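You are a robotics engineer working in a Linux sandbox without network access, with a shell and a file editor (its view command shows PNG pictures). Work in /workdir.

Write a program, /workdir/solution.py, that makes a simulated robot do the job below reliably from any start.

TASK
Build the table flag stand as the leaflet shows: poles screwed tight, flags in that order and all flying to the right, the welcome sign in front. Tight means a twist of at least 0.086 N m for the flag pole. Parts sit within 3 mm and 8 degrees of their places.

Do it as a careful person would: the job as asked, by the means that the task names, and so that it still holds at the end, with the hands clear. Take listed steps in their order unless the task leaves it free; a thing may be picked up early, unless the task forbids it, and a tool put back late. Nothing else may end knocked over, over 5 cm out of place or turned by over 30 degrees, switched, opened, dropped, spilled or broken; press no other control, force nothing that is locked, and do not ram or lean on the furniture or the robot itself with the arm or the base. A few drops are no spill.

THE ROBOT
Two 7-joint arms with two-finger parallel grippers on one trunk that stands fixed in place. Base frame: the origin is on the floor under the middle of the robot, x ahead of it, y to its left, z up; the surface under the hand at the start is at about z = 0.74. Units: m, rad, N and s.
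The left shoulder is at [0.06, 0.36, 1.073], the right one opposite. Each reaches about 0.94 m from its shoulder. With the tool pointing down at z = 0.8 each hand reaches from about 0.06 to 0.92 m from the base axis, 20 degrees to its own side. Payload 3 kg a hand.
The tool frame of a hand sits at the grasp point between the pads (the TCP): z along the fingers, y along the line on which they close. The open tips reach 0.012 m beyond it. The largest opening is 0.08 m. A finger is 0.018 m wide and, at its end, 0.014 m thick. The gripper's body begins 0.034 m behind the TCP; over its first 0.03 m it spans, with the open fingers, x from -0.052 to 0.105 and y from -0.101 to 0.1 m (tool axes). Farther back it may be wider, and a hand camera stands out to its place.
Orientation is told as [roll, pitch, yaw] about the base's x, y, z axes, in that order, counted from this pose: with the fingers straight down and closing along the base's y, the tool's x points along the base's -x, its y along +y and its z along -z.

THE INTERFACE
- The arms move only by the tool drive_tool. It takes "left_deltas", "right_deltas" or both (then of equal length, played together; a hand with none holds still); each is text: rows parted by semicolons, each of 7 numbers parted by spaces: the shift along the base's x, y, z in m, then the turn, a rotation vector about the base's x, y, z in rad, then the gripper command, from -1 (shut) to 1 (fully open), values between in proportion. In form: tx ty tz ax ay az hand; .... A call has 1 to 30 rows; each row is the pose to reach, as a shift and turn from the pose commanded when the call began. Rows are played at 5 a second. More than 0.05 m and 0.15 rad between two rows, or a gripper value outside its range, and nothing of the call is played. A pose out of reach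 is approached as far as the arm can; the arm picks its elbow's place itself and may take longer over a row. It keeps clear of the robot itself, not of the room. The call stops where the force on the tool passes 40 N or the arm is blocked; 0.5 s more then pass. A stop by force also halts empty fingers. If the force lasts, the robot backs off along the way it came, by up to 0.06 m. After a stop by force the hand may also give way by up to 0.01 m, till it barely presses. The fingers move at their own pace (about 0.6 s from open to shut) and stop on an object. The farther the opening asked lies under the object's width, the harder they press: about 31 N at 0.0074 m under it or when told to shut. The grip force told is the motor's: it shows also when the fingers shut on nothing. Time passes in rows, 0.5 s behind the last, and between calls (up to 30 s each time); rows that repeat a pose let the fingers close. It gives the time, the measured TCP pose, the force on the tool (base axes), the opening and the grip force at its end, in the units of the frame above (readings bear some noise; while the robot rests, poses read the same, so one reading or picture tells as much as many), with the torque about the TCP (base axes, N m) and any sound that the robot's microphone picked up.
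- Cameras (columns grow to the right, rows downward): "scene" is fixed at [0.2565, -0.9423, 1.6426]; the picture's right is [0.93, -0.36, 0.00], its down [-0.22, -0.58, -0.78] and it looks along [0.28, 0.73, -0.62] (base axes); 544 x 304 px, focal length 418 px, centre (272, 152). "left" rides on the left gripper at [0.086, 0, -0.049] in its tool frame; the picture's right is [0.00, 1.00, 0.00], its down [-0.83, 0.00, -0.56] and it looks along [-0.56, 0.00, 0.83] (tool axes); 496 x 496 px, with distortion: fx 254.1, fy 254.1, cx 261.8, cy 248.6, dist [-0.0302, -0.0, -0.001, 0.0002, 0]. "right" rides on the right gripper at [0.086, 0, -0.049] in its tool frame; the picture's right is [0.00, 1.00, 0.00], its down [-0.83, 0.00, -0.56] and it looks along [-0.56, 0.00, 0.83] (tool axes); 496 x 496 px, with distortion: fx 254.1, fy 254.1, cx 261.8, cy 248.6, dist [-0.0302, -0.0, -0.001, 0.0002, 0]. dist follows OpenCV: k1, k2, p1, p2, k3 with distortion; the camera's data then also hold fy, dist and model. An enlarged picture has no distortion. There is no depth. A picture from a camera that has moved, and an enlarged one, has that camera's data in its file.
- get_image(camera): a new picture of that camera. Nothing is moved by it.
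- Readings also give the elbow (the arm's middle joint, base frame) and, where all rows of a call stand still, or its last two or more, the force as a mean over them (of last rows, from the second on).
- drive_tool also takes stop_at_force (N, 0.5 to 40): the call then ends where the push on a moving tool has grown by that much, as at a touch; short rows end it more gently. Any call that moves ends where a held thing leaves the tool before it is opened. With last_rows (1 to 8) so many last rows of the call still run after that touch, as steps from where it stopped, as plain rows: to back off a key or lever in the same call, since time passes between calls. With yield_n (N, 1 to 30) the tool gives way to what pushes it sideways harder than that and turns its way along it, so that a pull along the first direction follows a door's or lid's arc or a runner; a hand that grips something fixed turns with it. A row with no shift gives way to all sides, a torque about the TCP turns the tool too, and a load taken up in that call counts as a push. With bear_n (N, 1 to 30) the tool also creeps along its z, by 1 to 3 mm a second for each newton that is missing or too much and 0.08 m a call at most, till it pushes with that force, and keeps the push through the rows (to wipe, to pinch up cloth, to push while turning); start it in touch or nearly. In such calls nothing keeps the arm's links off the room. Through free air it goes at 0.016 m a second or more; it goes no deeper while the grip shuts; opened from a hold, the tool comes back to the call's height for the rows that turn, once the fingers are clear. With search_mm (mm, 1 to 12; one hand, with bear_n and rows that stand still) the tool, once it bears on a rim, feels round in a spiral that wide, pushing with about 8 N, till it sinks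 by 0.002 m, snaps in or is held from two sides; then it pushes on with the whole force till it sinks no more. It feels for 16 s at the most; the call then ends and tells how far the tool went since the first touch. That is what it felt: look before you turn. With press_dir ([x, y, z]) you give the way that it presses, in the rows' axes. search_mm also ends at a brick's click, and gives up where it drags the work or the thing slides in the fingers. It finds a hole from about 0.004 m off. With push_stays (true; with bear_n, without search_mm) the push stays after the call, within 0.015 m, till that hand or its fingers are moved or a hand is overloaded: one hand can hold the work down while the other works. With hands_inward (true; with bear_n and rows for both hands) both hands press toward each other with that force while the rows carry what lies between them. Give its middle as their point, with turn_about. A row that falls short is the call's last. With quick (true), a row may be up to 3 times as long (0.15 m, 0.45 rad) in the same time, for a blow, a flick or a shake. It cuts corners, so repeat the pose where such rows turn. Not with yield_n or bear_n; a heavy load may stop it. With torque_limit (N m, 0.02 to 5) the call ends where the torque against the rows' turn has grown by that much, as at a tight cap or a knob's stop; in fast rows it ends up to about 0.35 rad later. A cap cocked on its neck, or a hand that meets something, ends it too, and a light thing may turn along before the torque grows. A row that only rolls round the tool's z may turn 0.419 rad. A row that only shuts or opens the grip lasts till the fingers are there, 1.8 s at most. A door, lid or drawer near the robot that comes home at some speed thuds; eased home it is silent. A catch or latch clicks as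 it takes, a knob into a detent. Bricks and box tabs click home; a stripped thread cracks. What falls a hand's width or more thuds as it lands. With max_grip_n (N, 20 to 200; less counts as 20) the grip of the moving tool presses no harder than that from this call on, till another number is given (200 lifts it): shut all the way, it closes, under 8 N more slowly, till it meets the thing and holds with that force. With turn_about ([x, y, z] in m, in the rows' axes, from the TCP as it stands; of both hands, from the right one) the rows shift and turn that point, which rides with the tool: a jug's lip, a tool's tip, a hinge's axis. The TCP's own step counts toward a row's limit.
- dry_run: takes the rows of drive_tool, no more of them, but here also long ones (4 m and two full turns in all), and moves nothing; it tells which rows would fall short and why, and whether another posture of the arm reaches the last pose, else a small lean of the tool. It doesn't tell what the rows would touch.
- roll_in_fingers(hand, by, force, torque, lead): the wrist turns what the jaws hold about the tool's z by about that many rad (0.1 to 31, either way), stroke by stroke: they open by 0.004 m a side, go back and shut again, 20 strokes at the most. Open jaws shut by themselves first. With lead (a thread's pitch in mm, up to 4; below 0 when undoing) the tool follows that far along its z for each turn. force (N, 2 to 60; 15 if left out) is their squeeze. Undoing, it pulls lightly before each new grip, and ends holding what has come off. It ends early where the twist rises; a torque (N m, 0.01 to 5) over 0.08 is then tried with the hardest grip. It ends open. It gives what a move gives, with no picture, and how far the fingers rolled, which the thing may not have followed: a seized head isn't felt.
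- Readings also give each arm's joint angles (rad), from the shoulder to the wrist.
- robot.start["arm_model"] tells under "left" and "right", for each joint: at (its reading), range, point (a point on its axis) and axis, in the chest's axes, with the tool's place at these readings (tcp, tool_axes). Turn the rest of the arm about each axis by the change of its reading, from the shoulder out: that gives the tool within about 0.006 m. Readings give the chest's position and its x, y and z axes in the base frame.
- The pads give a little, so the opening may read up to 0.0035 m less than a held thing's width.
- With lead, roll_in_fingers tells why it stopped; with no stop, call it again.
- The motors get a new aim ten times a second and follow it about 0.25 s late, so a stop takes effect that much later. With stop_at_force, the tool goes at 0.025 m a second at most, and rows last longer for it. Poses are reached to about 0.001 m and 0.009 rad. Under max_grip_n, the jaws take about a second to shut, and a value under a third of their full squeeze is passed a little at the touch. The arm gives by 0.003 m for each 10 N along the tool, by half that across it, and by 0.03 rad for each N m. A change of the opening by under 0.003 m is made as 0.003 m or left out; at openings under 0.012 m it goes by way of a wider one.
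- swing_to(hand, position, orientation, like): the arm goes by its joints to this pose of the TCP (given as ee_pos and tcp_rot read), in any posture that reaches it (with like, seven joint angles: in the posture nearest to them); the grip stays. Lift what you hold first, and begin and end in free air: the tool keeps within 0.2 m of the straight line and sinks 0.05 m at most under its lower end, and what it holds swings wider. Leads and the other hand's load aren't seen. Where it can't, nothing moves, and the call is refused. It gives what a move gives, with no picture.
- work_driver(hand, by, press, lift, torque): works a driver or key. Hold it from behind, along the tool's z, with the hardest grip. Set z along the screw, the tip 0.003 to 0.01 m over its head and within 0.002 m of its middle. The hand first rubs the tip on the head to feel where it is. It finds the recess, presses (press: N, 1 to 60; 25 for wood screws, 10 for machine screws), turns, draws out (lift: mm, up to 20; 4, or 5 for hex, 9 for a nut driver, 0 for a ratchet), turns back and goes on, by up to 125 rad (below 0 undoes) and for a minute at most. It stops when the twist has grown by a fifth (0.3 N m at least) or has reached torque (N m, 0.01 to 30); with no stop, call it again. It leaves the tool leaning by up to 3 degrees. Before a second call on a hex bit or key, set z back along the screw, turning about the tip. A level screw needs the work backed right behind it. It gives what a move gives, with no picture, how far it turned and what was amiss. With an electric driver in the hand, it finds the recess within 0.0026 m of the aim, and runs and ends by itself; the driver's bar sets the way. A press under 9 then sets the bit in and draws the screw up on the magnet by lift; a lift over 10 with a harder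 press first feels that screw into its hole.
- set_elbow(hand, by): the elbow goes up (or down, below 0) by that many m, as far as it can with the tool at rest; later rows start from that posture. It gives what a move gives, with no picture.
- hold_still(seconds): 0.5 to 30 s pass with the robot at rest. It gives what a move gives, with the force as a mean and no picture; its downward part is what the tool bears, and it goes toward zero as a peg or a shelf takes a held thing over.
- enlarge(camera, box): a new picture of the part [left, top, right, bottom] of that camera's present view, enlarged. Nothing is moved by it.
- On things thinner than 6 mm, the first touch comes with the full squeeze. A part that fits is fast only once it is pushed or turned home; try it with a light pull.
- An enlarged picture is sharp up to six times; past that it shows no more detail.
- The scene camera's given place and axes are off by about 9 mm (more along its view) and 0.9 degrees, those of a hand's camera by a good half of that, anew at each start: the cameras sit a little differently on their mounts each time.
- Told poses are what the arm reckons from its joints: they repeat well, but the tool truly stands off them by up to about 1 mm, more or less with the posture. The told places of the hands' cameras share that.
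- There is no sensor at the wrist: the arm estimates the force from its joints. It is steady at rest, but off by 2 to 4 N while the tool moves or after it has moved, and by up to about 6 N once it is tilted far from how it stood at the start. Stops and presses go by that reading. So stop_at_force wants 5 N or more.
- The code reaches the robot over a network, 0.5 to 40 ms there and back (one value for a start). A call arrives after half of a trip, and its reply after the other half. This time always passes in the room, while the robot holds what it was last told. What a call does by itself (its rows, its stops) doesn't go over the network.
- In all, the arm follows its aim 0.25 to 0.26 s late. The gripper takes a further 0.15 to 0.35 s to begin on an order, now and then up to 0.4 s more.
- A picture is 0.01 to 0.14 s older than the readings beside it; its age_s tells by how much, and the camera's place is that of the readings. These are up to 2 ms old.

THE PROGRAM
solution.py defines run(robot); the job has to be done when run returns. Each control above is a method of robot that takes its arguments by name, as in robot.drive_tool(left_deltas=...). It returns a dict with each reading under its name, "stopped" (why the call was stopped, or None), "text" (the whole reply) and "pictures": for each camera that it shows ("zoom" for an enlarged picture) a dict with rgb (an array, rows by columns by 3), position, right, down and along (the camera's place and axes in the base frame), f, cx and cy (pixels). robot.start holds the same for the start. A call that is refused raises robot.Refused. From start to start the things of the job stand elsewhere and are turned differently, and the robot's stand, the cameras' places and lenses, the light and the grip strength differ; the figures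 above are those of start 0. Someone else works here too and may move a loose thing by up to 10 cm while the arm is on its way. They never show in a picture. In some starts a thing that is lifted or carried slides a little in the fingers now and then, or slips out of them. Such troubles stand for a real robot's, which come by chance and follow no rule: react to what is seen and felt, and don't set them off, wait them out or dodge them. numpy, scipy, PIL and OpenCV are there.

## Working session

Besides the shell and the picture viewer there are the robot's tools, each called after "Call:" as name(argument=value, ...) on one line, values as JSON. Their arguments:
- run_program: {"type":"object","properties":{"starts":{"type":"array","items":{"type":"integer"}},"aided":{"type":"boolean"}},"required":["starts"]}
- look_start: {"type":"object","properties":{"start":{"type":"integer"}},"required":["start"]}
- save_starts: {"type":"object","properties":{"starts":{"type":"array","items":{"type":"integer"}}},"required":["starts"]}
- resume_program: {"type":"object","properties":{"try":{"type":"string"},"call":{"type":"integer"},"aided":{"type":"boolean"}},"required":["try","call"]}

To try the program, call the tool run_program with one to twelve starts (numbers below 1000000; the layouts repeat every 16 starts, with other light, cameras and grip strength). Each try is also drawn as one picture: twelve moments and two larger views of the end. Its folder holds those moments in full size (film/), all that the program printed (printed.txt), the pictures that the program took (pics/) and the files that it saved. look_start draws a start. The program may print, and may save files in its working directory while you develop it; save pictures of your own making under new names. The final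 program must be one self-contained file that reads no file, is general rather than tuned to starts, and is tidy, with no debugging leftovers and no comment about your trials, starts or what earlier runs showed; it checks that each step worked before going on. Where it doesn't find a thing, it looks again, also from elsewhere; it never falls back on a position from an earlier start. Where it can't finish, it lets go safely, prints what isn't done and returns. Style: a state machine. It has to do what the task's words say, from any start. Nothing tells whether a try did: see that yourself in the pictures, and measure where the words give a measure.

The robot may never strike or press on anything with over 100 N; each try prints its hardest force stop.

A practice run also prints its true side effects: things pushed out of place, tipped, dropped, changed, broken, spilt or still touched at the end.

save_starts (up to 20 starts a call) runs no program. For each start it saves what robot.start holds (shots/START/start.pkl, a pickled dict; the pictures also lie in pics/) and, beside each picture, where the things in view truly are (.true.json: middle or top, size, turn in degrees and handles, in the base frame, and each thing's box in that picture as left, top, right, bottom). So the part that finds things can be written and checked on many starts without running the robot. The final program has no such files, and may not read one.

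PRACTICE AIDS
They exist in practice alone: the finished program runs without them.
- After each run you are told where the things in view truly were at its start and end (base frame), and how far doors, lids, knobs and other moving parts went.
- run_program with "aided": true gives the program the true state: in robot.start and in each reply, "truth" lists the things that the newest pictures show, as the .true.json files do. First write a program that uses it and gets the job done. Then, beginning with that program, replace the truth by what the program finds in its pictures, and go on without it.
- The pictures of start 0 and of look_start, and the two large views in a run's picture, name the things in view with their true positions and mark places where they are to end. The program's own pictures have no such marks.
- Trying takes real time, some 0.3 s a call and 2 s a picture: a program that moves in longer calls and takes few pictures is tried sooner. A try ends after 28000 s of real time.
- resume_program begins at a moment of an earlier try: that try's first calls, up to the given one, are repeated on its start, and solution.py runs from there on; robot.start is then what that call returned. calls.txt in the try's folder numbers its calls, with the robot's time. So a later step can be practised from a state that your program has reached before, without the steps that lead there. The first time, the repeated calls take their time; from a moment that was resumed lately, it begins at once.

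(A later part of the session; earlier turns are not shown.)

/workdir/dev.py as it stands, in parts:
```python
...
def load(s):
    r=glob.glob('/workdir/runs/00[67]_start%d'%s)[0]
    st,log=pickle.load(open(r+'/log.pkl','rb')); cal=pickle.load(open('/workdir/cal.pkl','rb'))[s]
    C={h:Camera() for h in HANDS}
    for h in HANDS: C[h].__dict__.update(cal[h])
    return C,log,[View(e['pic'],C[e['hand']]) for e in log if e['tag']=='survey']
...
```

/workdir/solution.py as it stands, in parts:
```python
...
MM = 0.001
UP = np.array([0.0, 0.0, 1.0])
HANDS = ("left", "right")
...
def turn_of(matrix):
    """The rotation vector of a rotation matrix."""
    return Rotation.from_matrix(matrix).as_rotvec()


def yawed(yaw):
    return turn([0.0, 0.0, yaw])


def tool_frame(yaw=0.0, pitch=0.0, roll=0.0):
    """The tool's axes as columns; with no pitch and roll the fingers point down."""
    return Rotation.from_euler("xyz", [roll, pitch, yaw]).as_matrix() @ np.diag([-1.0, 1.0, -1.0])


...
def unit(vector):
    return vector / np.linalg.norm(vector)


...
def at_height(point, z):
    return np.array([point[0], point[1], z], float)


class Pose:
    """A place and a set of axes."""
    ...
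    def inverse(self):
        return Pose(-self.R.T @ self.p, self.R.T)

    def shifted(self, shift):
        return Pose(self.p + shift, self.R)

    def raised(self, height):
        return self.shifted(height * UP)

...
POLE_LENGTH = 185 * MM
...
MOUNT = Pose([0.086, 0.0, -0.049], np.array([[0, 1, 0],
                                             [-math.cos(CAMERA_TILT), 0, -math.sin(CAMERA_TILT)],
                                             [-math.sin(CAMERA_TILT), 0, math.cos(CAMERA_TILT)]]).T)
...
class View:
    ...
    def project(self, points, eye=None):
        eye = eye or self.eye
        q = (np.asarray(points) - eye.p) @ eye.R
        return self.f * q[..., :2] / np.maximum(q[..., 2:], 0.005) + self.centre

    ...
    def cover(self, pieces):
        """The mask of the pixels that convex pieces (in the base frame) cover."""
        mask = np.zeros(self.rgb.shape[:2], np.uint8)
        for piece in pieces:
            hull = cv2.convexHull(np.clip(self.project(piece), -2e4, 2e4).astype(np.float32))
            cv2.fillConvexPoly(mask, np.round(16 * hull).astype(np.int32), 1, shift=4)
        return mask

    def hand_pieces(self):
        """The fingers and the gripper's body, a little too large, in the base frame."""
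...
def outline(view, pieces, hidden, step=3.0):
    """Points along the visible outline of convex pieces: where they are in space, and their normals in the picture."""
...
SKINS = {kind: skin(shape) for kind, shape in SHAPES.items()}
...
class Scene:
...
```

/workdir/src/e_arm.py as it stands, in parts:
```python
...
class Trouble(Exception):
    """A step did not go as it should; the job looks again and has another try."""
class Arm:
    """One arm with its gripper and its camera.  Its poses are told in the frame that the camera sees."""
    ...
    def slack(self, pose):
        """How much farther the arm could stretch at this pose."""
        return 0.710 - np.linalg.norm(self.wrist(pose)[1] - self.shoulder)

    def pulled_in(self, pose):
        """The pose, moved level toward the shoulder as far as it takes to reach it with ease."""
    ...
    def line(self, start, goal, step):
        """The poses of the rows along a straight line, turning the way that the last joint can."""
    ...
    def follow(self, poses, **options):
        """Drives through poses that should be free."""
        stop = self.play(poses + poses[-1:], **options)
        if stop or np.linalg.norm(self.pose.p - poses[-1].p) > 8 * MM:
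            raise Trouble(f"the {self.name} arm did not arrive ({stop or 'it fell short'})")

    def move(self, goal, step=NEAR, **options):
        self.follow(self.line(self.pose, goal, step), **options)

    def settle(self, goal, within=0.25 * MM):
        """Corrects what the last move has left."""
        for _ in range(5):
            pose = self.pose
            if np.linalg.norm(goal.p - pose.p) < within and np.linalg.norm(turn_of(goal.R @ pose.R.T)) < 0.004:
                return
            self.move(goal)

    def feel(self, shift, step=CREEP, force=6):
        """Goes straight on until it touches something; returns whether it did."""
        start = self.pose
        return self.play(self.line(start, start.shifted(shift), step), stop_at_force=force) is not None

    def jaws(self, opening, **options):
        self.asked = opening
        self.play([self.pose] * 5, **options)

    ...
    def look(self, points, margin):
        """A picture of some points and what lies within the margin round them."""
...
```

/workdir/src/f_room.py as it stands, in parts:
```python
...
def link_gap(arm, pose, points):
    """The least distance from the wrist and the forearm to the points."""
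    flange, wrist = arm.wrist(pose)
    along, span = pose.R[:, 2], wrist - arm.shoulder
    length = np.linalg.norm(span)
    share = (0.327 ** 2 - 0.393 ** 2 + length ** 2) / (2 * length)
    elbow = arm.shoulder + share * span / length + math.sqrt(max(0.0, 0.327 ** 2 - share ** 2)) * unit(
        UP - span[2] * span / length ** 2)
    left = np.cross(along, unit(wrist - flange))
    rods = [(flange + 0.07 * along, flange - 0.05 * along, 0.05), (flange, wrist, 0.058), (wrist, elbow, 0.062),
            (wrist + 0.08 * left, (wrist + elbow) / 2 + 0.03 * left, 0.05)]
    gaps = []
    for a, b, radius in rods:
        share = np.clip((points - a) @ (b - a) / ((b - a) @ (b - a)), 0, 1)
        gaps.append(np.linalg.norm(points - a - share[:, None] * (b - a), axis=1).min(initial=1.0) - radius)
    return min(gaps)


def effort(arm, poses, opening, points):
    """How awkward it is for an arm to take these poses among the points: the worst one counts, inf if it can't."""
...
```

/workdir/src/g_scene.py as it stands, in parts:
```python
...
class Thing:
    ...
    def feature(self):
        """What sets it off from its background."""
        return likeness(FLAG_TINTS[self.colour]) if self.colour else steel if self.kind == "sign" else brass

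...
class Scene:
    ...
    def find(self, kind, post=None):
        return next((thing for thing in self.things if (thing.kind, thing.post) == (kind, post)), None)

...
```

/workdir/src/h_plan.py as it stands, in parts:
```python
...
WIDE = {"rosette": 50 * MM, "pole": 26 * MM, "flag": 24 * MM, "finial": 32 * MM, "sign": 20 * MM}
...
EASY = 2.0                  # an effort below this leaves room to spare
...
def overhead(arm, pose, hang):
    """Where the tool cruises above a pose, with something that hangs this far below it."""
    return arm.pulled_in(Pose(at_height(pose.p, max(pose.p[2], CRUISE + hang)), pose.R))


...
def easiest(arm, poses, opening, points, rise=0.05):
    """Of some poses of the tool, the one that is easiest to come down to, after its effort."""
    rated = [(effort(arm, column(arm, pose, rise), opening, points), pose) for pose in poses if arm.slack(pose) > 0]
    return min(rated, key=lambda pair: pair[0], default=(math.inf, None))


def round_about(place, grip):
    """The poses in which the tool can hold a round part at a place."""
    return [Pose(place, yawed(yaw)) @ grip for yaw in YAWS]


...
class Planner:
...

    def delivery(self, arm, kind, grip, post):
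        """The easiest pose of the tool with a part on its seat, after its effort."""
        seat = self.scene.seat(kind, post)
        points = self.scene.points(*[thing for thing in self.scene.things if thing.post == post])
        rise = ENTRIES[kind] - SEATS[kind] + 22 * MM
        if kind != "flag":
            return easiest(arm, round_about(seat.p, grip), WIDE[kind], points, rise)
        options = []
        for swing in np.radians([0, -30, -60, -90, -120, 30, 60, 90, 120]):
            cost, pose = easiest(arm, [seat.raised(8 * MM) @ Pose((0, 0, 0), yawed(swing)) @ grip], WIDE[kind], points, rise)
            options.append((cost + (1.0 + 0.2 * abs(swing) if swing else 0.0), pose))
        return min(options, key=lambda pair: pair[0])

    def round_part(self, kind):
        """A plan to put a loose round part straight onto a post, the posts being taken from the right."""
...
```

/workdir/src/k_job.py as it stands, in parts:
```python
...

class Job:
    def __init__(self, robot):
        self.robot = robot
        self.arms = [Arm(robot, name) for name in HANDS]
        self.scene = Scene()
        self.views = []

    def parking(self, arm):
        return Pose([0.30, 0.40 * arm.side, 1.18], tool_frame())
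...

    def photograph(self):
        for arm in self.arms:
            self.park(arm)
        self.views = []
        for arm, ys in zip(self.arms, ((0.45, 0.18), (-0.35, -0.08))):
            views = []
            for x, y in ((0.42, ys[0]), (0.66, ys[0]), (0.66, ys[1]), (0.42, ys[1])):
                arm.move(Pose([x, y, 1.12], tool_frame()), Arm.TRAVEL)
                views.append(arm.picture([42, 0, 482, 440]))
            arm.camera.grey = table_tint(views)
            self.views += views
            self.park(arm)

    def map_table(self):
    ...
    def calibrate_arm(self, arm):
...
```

```bash
cd /workdir && python - <<'E'
s=open('src/f_room.py').read()
s=s.replace('''    rods = [(flange + 0.07 * along, flange - 0.05 * along, 0.05), (flange, wrist, 0.058), (wrist, elbow, 0.062),
            (wrist + 0.08 * left, (wrist + elbow) / 2 + 0.03 * left, 0.05)]''','''    fork = 0.55 * wrist + 0.45 * elbow
    rods = [(flange + 0.07 * along, flange - 0.04 * along, 0.048), (flange, wrist, 0.052), (fork, elbow, 0.062),
            (wrist + 0.08 * left, fork + 0.03 * left, 0.05)]''')
open('src/f_room.py','w').write(s)
s=open('src/e_arm.py').read()
s=s.replace("return 0.710 -","return 0.712 -")
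open('src/e_arm.py','w').write(s)
E
cat > src/j_work.py <<'E'


# ------------------------------------------------------------------ skills

class Worker:
    """The motions and measurements that the job is made of."""

    def __init__(self, robot):
        self.robot = robot
        self.arms = [Arm(robot, name) for name in HANDS]
        self.scene = Scene()
        self.planner = Planner(self.scene, self.arms)
        self.load = None    # the part that is held
        self.holder = None  # the arm that holds it
        self.grip = None

    # -------- getting about

    def hang(self, arm):
        """How far below the tool's point the hand and its load can reach."""
        if arm is not self.holder:
            return 0.06
        return max(0.06, arm.pose.p[2] - (arm.pose @ self.grip.inverse())(SKINS[self.load.kind])[:, 2].min())

    def travel(self, arm, goal):
        """Goes straight to a pose if there is room for that, else over everything."""
        for other in self.arms:
            if other is not arm:
                self.park(other)
        self.cross(arm, goal)

    def cross(self, arm, goal):
        start, hang = arm.pose, self.hang(arm)
        poses = arm.line(start, goal, Arm.NEAR)
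        if arm is self.holder or not self.scene.things or effort(arm, poses, arm.asked, self.scene.points()) > EASY:
            first, last = overhead(arm, start, hang), overhead(arm, goal, hang)
            poses = (arm.line(start, first, 0.025) + [first] + arm.line(first, last, Arm.TRAVEL) + [last]
                     + arm.line(last, goal, 0.025))
        arm.follow(poses + [goal])

    def park(self, arm):
        parking = Pose([0.30, 0.40 * arm.side, 1.18], tool_frame())
        if np.linalg.norm(arm.pose.p - parking.p) > 0.01:
            self.cross(arm, parking)

    # -------- measuring

    def screens(self, view, thing):
        """The pieces of other things that may hide a thing, or be taken for it."""
        def distance(other):
            return np.linalg.norm(other.points.mean(0) - view.eye.p)

        return [piece for other in self.scene.things if other is not thing and other.kind not in FIXTURES
                and (other.golden and thing.golden or distance(other) < distance(thing)) for piece in other.pieces]

    def measure(self, view, thing, spread, reach, pivot=(0, 0, 0), screens=None):
        """A thing's pose in a picture; Trouble if it isn't there."""
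        screens = self.screens(view, thing) if screens is None else screens
        pose, quality = fit([view], thing.shape, thing.pose, thing.feature, spread, reach, screens, pivot)
        if quality < 0.5:
            raise Trouble(f"a {thing.kind} is not where it was expected")
        return pose

    def sight(self, arm, thing, reach):
        """Measures a standing thing from where the hand is."""
        top = thing.points[thing.points[:, 2] > thing.points[:, 2].max() - 0.06]
        view = arm.look(top, reach + 3 * MM)
        spread = {"flag": (8, 8, 0.3, 3, 3, 100), "sign": (8, 8, 0.3, 10, 0, 50), "pole": (5, 5, 0.3, 8, 8, 0)}
        thing.pose = self.measure(view, thing, spread.get(thing.kind, (8, 8, 0.2, 0, 0, 0)), reach)

    def check_load(self, view):
        """Measures how the held part sits in the fingers; it may slide and turn between the pads."""
        tool, part = view.tool, self.load
        part.pose = tool @ self.grip.inverse()
        shape = [self.grip.inverse()(piece) for piece in part.shape]
        spread = (2, 0.3, 2, 30 if part.kind == "finial" else 5, 30, 0 if part.kind in ("rosette", "pole", "finial") else 5)
        pose, quality = fit([view], shape, tool, part.feature, spread, 6 * MM, self.screens(view, part))
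        if quality < 0.5:
            raise Trouble(f"the {part.kind} has shifted in the fingers")
        part.pose = pose @ self.grip.inverse()
        self.grip = part.pose.inverse() @ tool

    def vantage(self, arm, poses, target):
        """Of some poses of the tool, a free one from which the target shows against a plain background."""
        tip = target.points[target.points[:, 2].argmax()]
        golden = np.concatenate([thing.points for thing in self.scene.things
                                 if thing.golden and thing is not self.load and thing.post != target.post])
        points = self.scene.points(self.load)

        def cost(pose):
            eye = (pose @ MOUNT).p
            rays = (golden - eye) / np.linalg.norm(golden - eye, axis=1, keepdims=True)
            apart = np.linalg.norm(rays - unit(tip - eye), axis=1).min()
            return effort(arm, [pose], arm.asked, points) + 3 * math.exp(-apart / 0.04)

        return min(poses, key=cost)

    # -------- taking and leaving

    def grasp(self, arm, thing, grasp):
        """Looks at a part from close by and shuts the fingers on it."""
        grip = thing.pose.inverse() @ grasp
        arm.asked = WIDE[thing.kind]
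        self.travel(arm, arm.pulled_in(grasp.raised(0.055)))
        expected = thing.pose
        self.sight(arm, thing, 14 * MM)
        if thing.kind == "pole":
            tip = POLE_LENGTH * UP
            thing.pose = Pose(thing.pose(tip) - tip, expected.R)
        grasp = thing.pose @ grip
        top = thing.points[:, 2].max() - grasp.p[2] + 19 * MM
        arm.move(grasp.raised(top))
        arm.settle(grasp.raised(top), 0.4 * MM)
        if arm.feel(-top * UP, Arm.GENTLE, 10):
            raise Trouble(f"the fingers met something on their way to a {thing.kind}")
        arm.settle(grasp, 0.4 * MM)
        arm.jaws(0.0)

    def take(self, arm, thing, grasp):
        self.grasp(arm, thing, grasp)
        self.load, self.holder, self.grip = thing, arm, thing.pose.inverse() @ arm.pose
        arm.move(arm.pose.raised({"flag": 0.06, "pole": 0.04}.get(thing.kind, 0.03)), 8 * MM)
        self.check_load(arm.look((arm.pose @ self.grip.inverse())(SKINS[thing.kind]), 8 * MM))

    def let_go(self, arm, rise=0.05):
        self.load.pose = arm.pose @ self.grip.inverse()
        arm.jaws(WIDE[self.load.kind])
        self.load = self.holder = self.grip = None
        arm.move(arm.pose.raised(rise), 10 * MM)

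    def put_down(self, arm, spot):
        """Stands the held round part on the table."""
        part = self.load
        _, pose = easiest(arm, round_about(spot, self.grip), WIDE[part.kind], self.scene.points(part))
        self.travel(arm, pose.raised(0.03))
        arm.move(pose.raised(5 * MM))
        arm.feel(-4.7 * MM * UP)
        self.let_go(arm)
        part.pose = Pose(spot)
        self.sight(arm, part, 8 * MM)

    # -------- fitting

    def line_up(self, arm, post):
        """Brings the held part just over its post, by a picture that shows both.  Returns the pose of its seat."""
        part, scene = self.load, self.scene
        kind = part.kind
        cost, seated = self.planner.delivery(arm, kind, self.grip, post, part)
        if cost == math.inf:
            raise Trouble(f"the {kind} can't be brought to its post")
        seat = Pose(scene.seat(kind, post).p, yawed((seated @ self.grip.inverse()).yaw))
        entry = ENTRIES[kind] - SEATS[kind]
        target = scene.find({"rosette": "stud", "pole": "rosette"}.get(kind, "pole"), post)
        over = seat.raised(entry + 20 * MM) @ self.grip
        self.travel(arm, self.vantage(arm, [over @ Pose([0, y, 0]) for y in (-0.03, -0.02, 0.02, 0.03)], target))

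        part.pose = arm.pose @ self.grip.inverse()
        foot = part.points[part.points[:, 2] < part.pose.p[2] + 0.06]
        top = target.points[target.points[:, 2] > target.points[:, 2].max() - 0.025]
        view = arm.look(np.r_[foot[np.linalg.norm(foot[:, :2] - part.pose.p[:2], axis=1) < 0.02], top], 9 * MM)
        self.check_load(view)
        screens = [piece for other in scene.things if other.post != post and other.golden or other is part
                   for piece in other.pieces]
        target.pose = self.measure(view, target, (6, 6, 0.05, 0, 0, 0), 8 * MM, screens=screens)
        seat = Pose(at_height(target.pose.p, seat.p[2]), seat.R)
        if kind == "pole":
            over = Pose(view.tool.p, view.tool.R).shifted(seat.raised(entry).p - part.pose.p)
        else:
            over = seat.raised(entry) @ self.grip
        arm.follow(arm.line(arm.pose, over.raised(15 * MM), Arm.NEAR) + arm.line(over.raised(15 * MM), over.raised(2 * MM), 7 * MM))
        arm.settle(over.raised(2 * MM))
        return seat
E
python - <<'E'
s=open('/workdir/src/h_plan.py').read()
s=s.replace("def delivery(self, arm, kind, grip, post):","def delivery(self, arm, kind, grip, post, part=None):").replace("points = self.scene.points(*[thing","points = self.scene.points(part, *[thing")
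open('/workdir/src/h_plan.py','w').write(s)
s=open('/workdir/src/k_job.py').read()
a=s.index('class Job'); b=s.index('    def photograph')
s=s[:a]+'''class Job(Worker):
    def __init__(self, robot):
        super().__init__(robot)
        self.views = []

'''+s[b:]
s=s.replace("        self.park(arm)\n\n\n","\n\n")
open('/workdir/src/k_job.py','w').write(s)
E
cat > o_log.py <<'E'
import pickle,time,os,traceback
np.set_printoptions(precision=2,suppress=True,linewidth=220)
class Logged:
    def __init__(s,robot,n=0): s._r=robot; s.n=n; s.start=robot.start; s.Refused=robot.Refused; s.last=robot.start
    def __getattr__(s,k):
        f=getattr(s._r,k)
        def g(**kw):
            s.n+=1; o=f(**kw)
            if k not in('enlarge','get_image','dry_run'):
                s.last=o
                h=kw.get('hand') or ('left' if 'left_deltas' in kw else 'right'); ex={a:b for a,b in kw.items() if 'deltas' not in a and a!='hand'}
                rows=kw.get(h+'_deltas','').split(';')
                if VERB or ex or o['stopped']:
                    print('  #%d %s %s n%d %s p%s F%s T%s op%.1f g%.0f %s'%(s.n,k[:5],h[0],len(rows),ex or '',np.round(np.array(o[h+'_ee_pos'])*1000,1).tolist(),o[h+'_contact_force'],o[h+'_wrist_torque'],o[h+'_opening']*1000,o[h+'_grasp_force'],o['stopped'] or ''),
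                          {a:b for a,b in o.items() if not a.startswith(('left','right','chest')) and a not in('text','stopped','clock','pictures','truth')} or '')
            return o
        return g
VERB=False; LOG=[None]; FITS=[]
_fit=fit
def fit(views,shape,guess,feature,spread,reach,behind=(),pivot=(0,0,0)):
    p,q=_fit(views,shape,guess,feature,spread,reach,behind,pivot)
    if spread[0]!=30:
        d=guess.inverse()@p; n=LOG[0].n; v=views[-1]; name='fit_%03d_%d'%(n,len(FITS)); FITS.append(name)
        print('  %s q%.2f d%s r%s'%(name,q,d.p*1000,np.round(turn_of(d.R)*1000)))
        im=v.rgb[...,::-1].copy(); m=cv2.dilate(v.cover(v.hand_pieces()+list(behind)),np.ones((7,7),np.uint8))
        P,_=outline(v,[p(x) for x in shape],m,5.0)
        for x in v.project(P): cv2.circle(im,tuple(np.round(x).astype(int)),1,(255,0,255),-1)
        im=im[::-1,::-1].copy(); cv2.putText(im,'%s %.2f'%(name[4:],q),(5,22),0,0.7,(255,255,255),2); cv2.imwrite(name+'.jpg',im)
        pickle.dump(dump((views,shape,guess,spread,reach,list(behind),pivot,getattr(feature,'__name__',''),[c.cell_contents for c in feature.__closure__ or ()])),open(name+'.pkl','wb'))
    return p,q
def dump(o,memo=None):
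    memo={} if memo is None else memo
    if isinstance(o,(list,tuple)): return type(o)(dump(x,memo) for x in o)
    if isinstance(o,dict): return {k:dump(v,memo) for k,v in o.items() if k not in('pictures','truth') }
    if isinstance(o,Logged): return {'@':'robot'}
    if type(o).__name__ in globals() and type(o) is globals()[type(o).__name__] and hasattr(o,'__dict__') and not isinstance(o,Rotation):
        if id(o) not in memo:
            memo[id(o)]=d={'@':type(o).__name__}; d.update({k:dump(v,memo) for k,v in o.__dict__.items() if k!='views'})
        return memo[id(o)]
    return o
def undump(o,robot=None,memo=None):
    memo={} if memo is None else memo
    if isinstance(o,(list,tuple)): return type(o)(undump(x,robot,memo) for x in o)
    if isinstance(o,dict):
        if o.get('@')=='robot': return robot
        if '@' in o:
            if id(o) not in memo:
                c=globals()[o['@']]; memo[id(o)]=x=c.__new__(c); x.__dict__.update({k:undump(v,robot,memo) for k,v in o.items() if k!='@'})
            return memo[id(o)]
        return {k:undump(v,robot,memo) for k,v in o.items()}
    return o
def checkpoint(job,name=''):
    print('== checkpoint',job.robot.n,name); pickle.dump(dump(job),open('job_%03d.pkl'%job.robot.n,'wb'))
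def begin(robot):
    if 'RESUME' in globals():
        r=LOG[0]=Logged(robot,RESUME[0]); job=undump(pickle.loads(RESUME[1]),r); job.views=[]
        for a in job.arms: a.reply=robot.start
        return job
    LOG[0]=Logged(robot); return Job(LOG[0])
def snap(arm,name,pts,margin):
    v=arm.look(pts,margin); cv2.imwrite('snap_%03d_%s.jpg'%(LOG[0].n,name),v.rgb[::-1,::-1,::-1]); return v
E
cat > build.py <<'E'
import glob,sys
# build.py [overlay files...] [runs/X/job_N.pkl]
s=''.join(open(f).read() for f in sorted(glob.glob('/workdir/src/*.py')))
for f in sys.argv[1:]:
    s+='\n\n'+('RESUME=(%d,%r)\n'%(int(f[:-4].split('_')[-1]),open(f,'rb').read()) if f.endswith('.pkl') else open(f).read())
open('/workdir/solution.py','w').write(s)
compile(s,'solution.py','exec'); print(len(s.splitlines()),'lines')
E
cat > o_x.py <<'E'
def run(robot):
    global VERB
    job=begin(robot); sc=job.scene
    job.photograph(); job.map_table()
    for a in job.arms: job.calibrate_arm(a)
    job.map_table(); checkpoint(job)
    VERB=True
    for _ in range(4):
        p=job.planner.round_part('rosette'); print('plan',p.cost,p.arm.name,p.post,p.thing.pose.p)
        job.take(p.arm,p.thing,p.grasp); arm=p.arm
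        seat=job.line_up(arm,p.post)
        hit=arm.feel(-0.008*UP); print('hit',hit)
        if not hit: arm.feel((seat.p[2]+0.0005-(arm.pose@job.grip.inverse()).p[2])*UP,0.002)
        job.let_go(arm); p.thing.post=p.post; p.thing.pose=Pose(seat.p); sc.find('stud',p.post).pose=Pose(seat.p)
        job.sight(arm,p.thing,0.004); VERB=False
    checkpoint(job); VERB=True
    p=job.planner.round_part('pole'); arm=p.arm
    job.take(p.arm,p.thing,p.grasp)
    seat=job.line_up(arm,p.post); checkpoint(job)
    print('hit',arm.feel(-0.012*UP)); checkpoint(job)
    snap(arm,'pole',seat.p,0.025)
E
python build.py o_log.py o_x.py
```

```text
1323 lines
```

Call:
run_program(starts=[4])

```text
start 4: the program crashed; ended at 165 s after 86 calls; force stops 0; side effects: flag rosette is still touched; picture: runs/009_start4/film.png
truly, at the start (base frame, m): weighted flag base middle [0.508, 0.063, 0.764], turned -94.0 degrees; rosette middle [0.769, 0.058, 0.744], turned 90.0 degrees; table flag middle [0.82, -0.078, 0.784], turned -94.0 degrees; ball finial middle [0.637, -0.221, 0.755], turned -29.0 degrees; rosette middle [0.64, 0.57, 0.744], turned -47.0 degrees; table flag middle [0.78, -0.075, 0.784], turned -94.0 degrees; ball finial middle [0.581, -0.193, 0.755], turned 134.0 degrees; rosette middle [0.534, 0.409, 0.744], turned 35.0 degrees; table flag middle [0.74, -0.073, 0.784], turned -94.0 degrees; ball finial middle [0.731, -0.234, 0.755], turned 157.0 degrees; rosette middle [0.386, 0.277, 0.744], turned 59.0 degrees; table flag middle [0.7, -0.07, 0.784], turned -94.0 degrees; ball finial middle [0.451, -0.266, 0.755], turned 25.0 degrees; welcome sign middle [0.655, -0.073, 0.764], turned -94.0 degrees; flag pole middle [0.66, 0.457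, 0.839], turned 98.0 degrees; flag pole middle [0.729, 0.466, 0.839], turned 98.0 degrees
truly, at the end (base frame, m): weighted flag base middle [0.508, 0.063, 0.764], turned -94.0 degrees; rosette middle [0.478, -0.102, 0.814], turned 119.0 degrees; table flag middle [0.82, -0.078, 0.784], turned -94.0 degrees; ball finial middle [0.637, -0.221, 0.755], turned -29.0 degrees; rosette middle [0.64, 0.57, 0.744], turned -47.0 degrees; table flag middle [0.78, -0.075, 0.784], turned -94.0 degrees; ball finial middle [0.581, -0.193, 0.755], turned 134.0 degrees; rosette middle [0.534, 0.409, 0.744], turned 35.0 degrees; table flag middle [0.74, -0.073, 0.784], turned -94.0 degrees; ball finial middle [0.731, -0.234, 0.755], turned 157.0 degrees; rosette middle [0.386, 0.277, 0.744], turned 59.0 degrees; table flag middle [0.7, -0.07, 0.784], turned -94.0 degrees; ball finial middle [0.451, -0.266, 0.755], turned 25.0 degrees; welcome sign middle [0.655, -0.073, 0.764], turned -94.0 degrees; flag pole middle [0.66, 0.457, 0.839], turned 98.0 degrees; flag pole middle [0.729, 0.466, 0.839], turned 98.0 degrees
746822526289 0.0001343786306046031 [ 0.    0.    0.   -0.   -0.   -0.01] 0.0005642533073428359
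== checkpoint 68 
plan 2.1378087533531493 left 3 [0.77 0.06 0.74]
  #69 drive l n22  p[524.1, 235.7, 1001.9] F[0.4, -0.7, -1.1] T[0.03, 0.01, 0.09] op49.9 g0  
  #70 drive l n22  p[747.5, 72.2, 825.2] F[0.4, -1.4, -0.3] T[-0.02, 0.02, 0.06] op49.9 g0  
  #71 drive l n4  p[768.1, 57.0, 808.6] F[-0.7, -2.3, -0.8] T[0.11, -0.08, -0.08] op49.9 g0  
  fit_072_0 q0.96 d[ 1.56  1.11 -0.05] r[-0.  0. -0.]
  #73 drive l n4  p[769.3, 58.6, 768.6] F[0.3, -0.6, -1.2] T[-0.07, -0.07, 0.0] op49.9 g0  
  #74 drive l n2  p[769.3, 58.5, 768.5] F[0.3, -0.6, -1.1] T[-0.05, -0.07, 0.01] op49.9 g0  
  #75 drive l n4 {'stop_at_force': 10} p[768.7, 58.6, 753.2] F[0.8, -1.9, 0.6] T[0.18, 0.04, -0.06] op49.9 g0  
  #76 drive l n2  p[768.8, 58.5, 754.4] F[1.0, -1.6, 1.0] T[0.1, 0.08, -0.08] op49.9 g0  
  #77 drive l n2  p[768.9, 57.8, 753.0] F[1.0, -0.5, 0.9] T[0.0, 0.1, -0.05] op49.9 g0  
  #78 drive l n2  p[769.6, 59.2, 754.3] F[0.6, -1.1, -0.1] T[0.0, 0.03, -0.08] op49.9 g0  
  #79 drive l n2  p[769.3, 57.9, 753.4] F[1.2, -1.3, 0.5] T[0.03, 0.13, -0.1] op49.9 g0  
  #80 drive l n2  p[768.8, 58.8, 753.2] F[0.5, -0.4, -0.1] T[-0.04, 0.03, -0.12] op49.9 g0  
  #81 drive l n5  p[768.8, 58.8, 753.2] F[0.2, -0.3, -0.2] T[-0.05, 0.02, -0.11] op33.1 g37  
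  #82 drive l n5  p[769.1, 58.4, 783.8] F[-0.2, -1.0, -2.8] T[0.01, -0.05, -0.05] op33.1 g37  
  fit_083_1 q1.00 d[-0.15 -0.15  0.  ] r[ 3. -1.  0.]
  #84 drive l n22  p[478.4, -101.4, 1060.2] F[2.5, 1.2, -1.2] T[-0.24, 0.26, 0.05] op33.1 g37  
  #85 drive l n13  p[478.7, -101.8, 822.5] F[-1.0, -0.5, -0.6] T[-0.09, -0.09, 0.05] op33.1 g37  
  fit_086_2 q1.00 d[-0.38 -0.01  0.39] r[-2.  2.  0.]
  fit_086_3 q0.00 d[0. 0. 0.] r[0. 0. 0.]
Traceback (most recent call last):
  File "solution.py", line 1313, in run
    seat=job.line_up(arm,p.post)
  File "solution.py", line 1166, in line_up
    target.pose = self.measure(view, target, (6, 6, 0.05, 0, 0, 0), 8 * MM, screens=screens)
                  ~~~~~~~~~~~~^^^^^^^^^^^^^^^^^^^^^^^^^^^^^^^^^^^^^^^^^^^^^^^^^^^^^^^^^^^^^^
  File "solution.py", line 1063, in measure
    raise Trouble(f"a {thing.kind} is not where it was expected")
<run_path>.Trouble: a stud is not where it was expected
```

```bash
cd /workdir; ls; wc -l src/*.py; cat src/a_head.py src/b_shapes.py
```

```text
build.py
cal.pkl
dev.py
lib0.py
mont.py
o_log.py
o_meas.py
o_x.py
pics
runs
shots
solution.py
src
start0
t1.py
t10.py
t2.py
t3.py
t4.py
t5.py
t6.py
t7.py
t8.py
t9.py
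tr.py
v
vis0.py
   92 src/a_head.py
   52 src/b_shapes.py
  239 src/c_vision.py
  176 src/d_survey.py
  156 src/e_arm.py
   70 src/f_room.py
   72 src/g_scene.py
  145 src/h_plan.py
  172 src/j_work.py
   63 src/k_job.py
 1237 total
"""Builds the table flag stand that the leaflet shows.

The program is a state machine (see Job at the end).  Everything is found with the
two hand cameras: a survey gives rough places, and every grasp and every fit is
measured again from close by, by laying a model's outline onto the pictures.
Lengths are in metres unless a name or a comment says mm.
"""
import itertools
import math

import cv2
import numpy as np
from scipy.optimize import least_squares
from scipy.spatial import ConvexHull
from scipy.spatial.transform import Rotation

MM = 0.001
UP = np.array([0.0, 0.0, 1.0])
HANDS = ("left", "right")


# ------------------------------------------------------------------ geometry

def turn(vector):
    """The rotation matrix of a rotation vector."""
    return cv2.Rodrigues(np.asarray(vector, float))[0]


def turn_of(matrix):
    """The rotation vector of a rotation matrix."""
    return Rotation.from_matrix(matrix).as_rotvec()


def yawed(yaw):
    return turn([0.0, 0.0, yaw])


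def tool_frame(yaw=0.0, pitch=0.0, roll=0.0):
    """The tool's axes as columns; with no pitch and roll the fingers point down."""
    return Rotation.from_euler("xyz", [roll, pitch, yaw]).as_matrix() @ np.diag([-1.0, 1.0, -1.0])


def wrap(angle):
    return (angle + math.pi) % (2 * math.pi) - math.pi


def unit(vector):
    return vector / np.linalg.norm(vector)


def flat_distance(a, b):
    return float(np.hypot(a[0] - b[0], a[1] - b[1]))


def at_height(point, z):
    return np.array([point[0], point[1], z], float)


class Pose:
    """A place and a set of axes."""

    def __init__(self, p, R=None):
        self.p = np.array(p, float)
        self.R = np.eye(3) if R is None else np.array(R, float)

    def __call__(self, points):
        return np.asarray(points, float) @ self.R.T + self.p

    def __matmul__(self, other):
        return Pose(self(other.p), self.R @ other.R)

    def inverse(self):
        return Pose(-self.R.T @ self.p, self.R.T)

    def shifted(self, shift):
        return Pose(self.p + shift, self.R)

    def raised(self, height):
        return self.shifted(height * UP)

    def nudged(self, x):
        """Shifted by x[:3] and turned by x[3:], both along its own axes."""
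        return self @ Pose(x[:3], turn(x[3:]))

    @property
    def yaw(self):
        return math.atan2(-self.R[0, 1], self.R[1, 1])

    @property
    def lean(self):
        return math.acos(min(1.0, abs(self.R[2, 2])))


# ------------------------------------------------------------------ the parts
# A shape is a list of convex pieces, each given by its corners.

def lathe(*rings, sides=36):
    """A round piece from (radius, height) pairs in mm."""
    a = np.linspace(0, 2 * math.pi, sides, endpoint=False)
    return MM * np.concatenate([np.c_[r * np.cos(a), r * np.sin(a), np.full(sides, z)] for r, z in rings])


def brick(x, y, z):
    """A box from its limits in mm."""
    return MM * np.array(list(itertools.product(x, y, z)), float)


TABLE = 0.74
ROSETTE_HEIGHT = 9 * MM
ROSETTE = [lathe((17, 0), (17, 7.5), (15.5, 9))]
BALL_HEIGHT = 22.8 * MM
FINIAL = [lathe((6.6, 0), (6.6, 14), (4.6, 16)),
          lathe(*[(8 * math.cos(a), 22.8 + 8 * math.sin(a)) for a in np.linspace(-1.5, 1.5, 17)])]
POLE_LENGTH = 185 * MM
SHOULDER_HEIGHT = 115 * MM
POLE = [lathe((8, 0), (8, 28), (6, 32)), lathe((5.9, 32), (5.9, 115)), lathe((2.8, 115), (2.8, 182.6), (1.7, 185))]
FLAG_HEIGHT = 56 * MM
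FLAG = [lathe((5.65, 0), (5.65, 56)), brick((5, 85), (-0.7, 0.7), (0, 56))]
SIGN_HEIGHT = 36 * MM
SIGN = [brick((-60, 60), (-1.5, 1.5), (0, 36))]

# The base's frame lies on its top face: x to the right and y to the back, seen from the front.
BASE = [brick((-190, 190), (-45, 45), (-30, 0))]
BASE_TOP = TABLE + 30 * MM
STUD_HEIGHT = 19.2 * MM
STUD = [lathe((3, 0), (3, 17.4), (2, 19.2))]
STUD_PLACES = MM * np.array([[x, 8.0, 0.0] for x in (-150, -50, 50, 150)])
SLOT_PLACE = MM * np.array([0.0, -31.0, 0.0])
SLOT_DEPTH = 10 * MM
SLOT = [brick((-61, 61), (-2.1, 2.1), (0,))]

BLOCK = [brick((-70, 70), (-70, 70), (-6, 24))]
BLOCK_TOP = TABLE + 30 * MM
BLOCK_FLOOR = TABLE + 6 * MM
BLOCK_HOLES = MM * np.array([[x, y, 0.0] for x in (-35, 35) for y in (-35, 35)])

# The rack's frame lies at the foot of its first flag, with x along the flags and y to the back.
RACK = [brick((-25, 115), (-68, 143), (-16, -2))]
RACK_TOP = TABLE + 16 * MM
PEG_PITCH = 40 * MM
SIGN_IN_RACK = MM * np.array([45.0, -45.0, -10.0])

# Tints as (log red/green, log green/blue), counted from the grey of the table.
FLAG_TINTS = {"green": (-0.75, 0.48), "red": (1.08, 0.08), "yellow": (0.26, 1.42), "blue": (-0.33, -0.56)}
```

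```bash
cd /workdir; cat src/c_vision.py
```

```text
# ------------------------------------------------------------------ pictures

CAMERA_TILT = math.atan2(0.562, 0.827)
MOUNT = Pose([0.086, 0.0, -0.049], np.array([[0, 1, 0],
                                             [-math.cos(CAMERA_TILT), 0, -math.sin(CAMERA_TILT)],
                                             [-math.sin(CAMERA_TILT), 0, math.cos(CAMERA_TILT)]]).T)


class Camera:
    """What has been learned about one hand's camera."""

    def __init__(self):
        self.mend = np.zeros(6)     # from its told pose to its true one
        self.lift = 0.0             # added to the arm's heights, so that the table is at TABLE
        self.grey = np.zeros(3)     # the tints that it gives to the table


class View:
    """One undistorted picture of a hand camera."""

    def __init__(self, picture, camera, opening=0.08):
        self.rgb = picture["rgb"]
        self.camera = camera
        self.opening = opening
        self.f = picture["f"]
        self.centre = np.array([picture["cx"], picture["cy"]]) - 0.5
        axes = np.array([picture["right"], picture["down"], picture["along"]]).T
        self.told = Pose(picture["position"], Rotation.from_matrix(axes).as_matrix())
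        self.size = self.rgb.shape[1], self.rgb.shape[0]

    @property
    def eye(self):
        return self.told.nudged(self.camera.mend).raised(self.camera.lift)

    @property
    def tool(self):
        return (self.told @ MOUNT.inverse()).raised(self.camera.lift)

    def project(self, points, eye=None):
        eye = eye or self.eye
        q = (np.asarray(points) - eye.p) @ eye.R
        return self.f * q[..., :2] / np.maximum(q[..., 2:], 0.005) + self.centre

    def ray(self, pixel):
        return self.eye.R @ np.r_[(np.asarray(pixel) - self.centre) / self.f, 1.0]

    def on_level(self, pixel, z):
        """Where the ray through a pixel meets the level z."""
        ray, origin = self.ray(pixel), self.eye.p
        return origin + ray * (z - origin[2]) / ray[2]

    def scale(self, point):
        """Pixels per metre at a point."""
        eye = self.eye
        return self.f / max(0.02, (point - eye.p) @ eye.R[:, 2])

    def tints(self, blur=1.0):
        """Maps of log red/green, log green/blue and log brightness, counted from the table's."""
        logs = np.log(cv2.GaussianBlur(self.rgb.astype(np.float32), (0, 0), blur) + 8)
        grey = self.camera.grey.astype(np.float32)
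        return logs[..., 0] - logs[..., 1] - grey[0], logs[..., 1] - logs[..., 2] - grey[1], logs[..., 1] - grey[2]

    def cover(self, pieces):
        """The mask of the pixels that convex pieces (in the base frame) cover."""
        mask = np.zeros(self.rgb.shape[:2], np.uint8)
        for piece in pieces:
            hull = cv2.convexHull(np.clip(self.project(piece), -2e4, 2e4).astype(np.float32))
            cv2.fillConvexPoly(mask, np.round(16 * hull).astype(np.int32), 1, shift=4)
        return mask

    def hand_pieces(self):
        """The fingers and the gripper's body, a little too large, in the base frame."""
        half = self.opening / 2 / MM
        pieces = [brick((-32, 32), (-105, 105), (-45, -33))]
        for side in (-1, 1):
            pieces.append(brick((-10.5, 10.5), side * (half + np.array([-1.5, 16])), (-13, 13.5)))
            pieces.append(np.r_[brick((-11, 11), side * (half + np.array([5, 18])), (-5,)),
                                brick((-13, 13), side * (half + np.array([3, 30])), (-36, -24))])
        tool = self.tool
        return [tool(piece) for piece in pieces]


def ramp(value, low, high):
    return np.clip((value - low) / (high - low), 0, 1)


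def brass(a, b, light):
    return np.minimum(b, 1.0)


def steel(a, b, light):
    return -np.minimum(b, 0.4)


def darkness(a, b, light):
    return -light


def likeness(tint):
    """A feature that is highest where the picture has this tint."""
    return lambda a, b, light: -np.minimum(np.hypot(a - tint[0], b - tint[1]), 0.8)


def outline(view, pieces, hidden, step=3.0):
    """Points along the visible outline of convex pieces: where they are in space, and their normals in the picture."""
    blocked = view.cover(pieces) | hidden
    points, normals = [], []
    for piece in pieces:
        pixels = view.project(piece)
        corners = cv2.convexHull(pixels.astype(np.float32), returnPoints=False)[:, 0]
        following = np.roll(corners, -1)
        edge = pixels[following] - pixels[corners]
        length = np.linalg.norm(edge, axis=1) + 1e-9
        way = np.r_[0, np.cumsum(length)]
        along = np.arange(step / 2, way[-1], max(step, way[-1] / 1500))
        k = np.searchsorted(way, along) - 1
        share = ((along - way[k]) / length[k])[:, None]
        point = piece[corners[k]] * (1 - share) + piece[following[k]] * share
        normal = np.c_[edge[k, 1], -edge[k, 0]] / length[k, None]
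        outside = np.round(view.project(point) + 2 * normal).astype(int)
        seen = np.all((outside > 4) & (outside < np.array(view.size) - 5), axis=1)
        seen[seen] = blocked[outside[seen, 1], outside[seen, 0]] == 0
        points.append(point[seen])
        normals.append(normal[seen])
    return np.concatenate(points), np.concatenate(normals)


def best_overlay(feature, pixels, normals, reach, stretch):
    """An outline's pixels, shifted by up to reach and stretched by up to that share, where they lie best on edges."""
    smooth = cv2.GaussianBlur(cv2.pyrDown(feature), (0, 0), 0.7)
    slope = np.dstack([cv2.Sobel(smooth, -1, 1, 0), cv2.Sobel(smooth, -1, 0, 1)]) / 16
    slope /= np.linalg.norm(slope, axis=2, keepdims=True) + 0.02
    reach = max(1, round(reach / 2))
    border = reach + 60
    slope = cv2.copyMakeBorder(slope, *[border] * 4, cv2.BORDER_CONSTANT)
    offsets = np.arange(-reach, reach + 1) / reach
    dislike = 0.03 * (offsets[:, None] ** 2 + offsets ** 2)
    spokes = pixels - pixels.mean(0)
    count = min(6, int(stretch * np.abs(spokes).max() / 3))
    tries = []
    for share in np.linspace(-1, 1, 2 * count + 1) * bool(count):
        stretched = pixels + share * min(stretch, 0.2) * spokes
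        spots = np.round(stretched / 2).astype(int) + border
        low, high = spots.min(0), spots.max(0) + 1
        template = np.zeros((high[1] - low[1], high[0] - low[0], 2), np.float32)
        np.add.at(template, (spots[:, 1] - low[1], spots[:, 0] - low[0]), -normals / len(normals))
        window = slope[low[1] - reach:high[1] + reach, low[0] - reach:high[0] + reach]
        _, score, _, corner = cv2.minMaxLoc(cv2.matchTemplate(window, template, cv2.TM_CCORR) - dislike)
        tries.append((score - 0.02 * share ** 2, stretched + 2 * (np.array(corner) - reach)))
    return max(tries, key=lambda scored: scored[0])[1]


def nearest_edges(feature, pixels, normals, reach):
    """How far along each normal the feature falls off most steeply, and by how much."""
    steps = np.arange(-reach - 1.5, reach + 1.6, 0.5)
    spots = (pixels[:, None] + normals[:, None] * steps[:, None]).astype(np.float32)
    profile = cv2.remap(feature, spots[..., 0], spots[..., 1], cv2.INTER_CUBIC, borderMode=cv2.BORDER_REPLICATE)
    fall = profile[:, :-4] - profile[:, 4:]
    k = fall[:, 1:-1].argmax(1) + 1
    before, peak, after = (fall[np.arange(len(k)), k + j] for j in (-1, 0, 1))
    return steps[k + 2] + 0.5 * np.clip(0.5 * (before - after) / np.minimum(before - 2 * peak + after, -1e-6), -1, 1), peak


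def fit(views, shape, guess, feature, spread, reach, behind=(), pivot=(0, 0, 0)):
    """Lays a shape's outline onto pictures.

    spread tells how far (mm, mrad) the pose may differ from the guess, along and about the guess's own
    axes through the pivot; reach is how far off the guess may look; behind lists pieces that hide the shape.
    Returns the pose and, of the worst picture, the share of the outline that has an edge under it.
    """
    spread = np.maximum(np.array(spread, float), 1e-3)
    maps = [feature(*view.tints()).astype(np.float32) for view in views]
    eyes = [view.eye for view in views]
    masks = [cv2.dilate(view.cover(view.hand_pieces() + list(behind)), np.ones((7, 7), np.uint8)) for view in views]
    anchor = guess @ Pose(pivot)

    def posed(x):
        return anchor.nudged(x[:6] * spread * MM) @ Pose(pivot).inverse()

    def misfit(x, matches):
        pose = posed(x)
        gaps = [weight * (((view.project(pose(own), eye) - spots) * normals).sum(1) + x[6])
                for view, eye, (own, normals, spots, weight) in zip(views, eyes, matches)]
        return np.concatenate(gaps)

    x, quality = np.zeros(7), 0.0
    for window in (None, 7, 4, 3, 3):
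        pose, matches, shares = posed(x), [], []
        for view, picture, mask in zip(views, maps, masks):
            points, normals = outline(view, [pose(piece) for piece in shape], mask)
            if len(points) < 12:
                return guess, 0.0
            pixels, scale = view.project(points), view.scale(points.mean(0))
            if window is None:
                depth = min(reach, MM * np.linalg.norm(spread[:3] * (view.eye.R[:, 2] @ guess.R)))
                spots = best_overlay(picture, pixels, normals, reach * scale, depth * scale / view.f)
                weight = np.ones(len(pixels))
            else:
                grain = max(1.0, 0.18 * MM * scale)
                offset, strength = nearest_edges(picture, pixels, normals, round(window * grain))
                spots = pixels + normals * offset[:, None]
                miss = (offset - x[6]) / grain
                weight = ramp(strength, 0.02, 0.10) / np.sqrt(1 + (miss / (0.35 * window)) ** 2)
                shares.append(np.mean((strength > 0.04) & (np.abs(miss) < 1.6)))
            matches.append((pose.inverse()(points), normals, spots, weight * min(1.0, 6 / math.sqrt(len(points)))))
        x = least_squares(lambda y: np.r_[misfit(y, matches), y], x, max_nfev=8).x
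        quality = min(shares, default=0.0)
    return posed(x), float(quality)


def calibrate(camera, groups, shape, place):
    """Finds a camera's true place on the hand from pictures of one standing part.

    The pictures of a group share the arm's posture, and so its small error.
    Returns what is left unexplained, in metres; the camera is changed only if that is little.
    """
    middle = np.concatenate(shape).mean(0)
    sights = []
    for number, views in enumerate(groups):
        for view in views:
            pose, quality = fit([view], shape, Pose(place), brass, (30, 30, 10, 0, 0, 0), 25 * MM)
            if quality < 0.6:
                return math.inf
            sights.append((number, view, view.project(pose(middle)), view.scale(place) * MM))

    def misses(x):
        errors = MM * x[9:].reshape(-1, 3)
        return np.concatenate([(view.project(place + middle + MM * x[6:9] + errors[number],
                                             view.told.nudged(MM * x[:6])) - pixel) / scale
                               for number, view, pixel, scale in sights])

    weights = np.r_[[1 / 8] * 3, [1 / 12] * 3, 1 / 30, 1 / 30, 1 / 5, [1 / 0.2] * (3 * len(groups))]
    x = least_squares(lambda y: np.r_[misses(y) / 0.07, y * weights], np.zeros(len(weights))).x
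    left_over = MM * np.abs(misses(x)).max()
    if left_over < 0.6 * MM:
        camera.mend, camera.lift = MM * x[:6], -MM * x[8]
    return left_over
```

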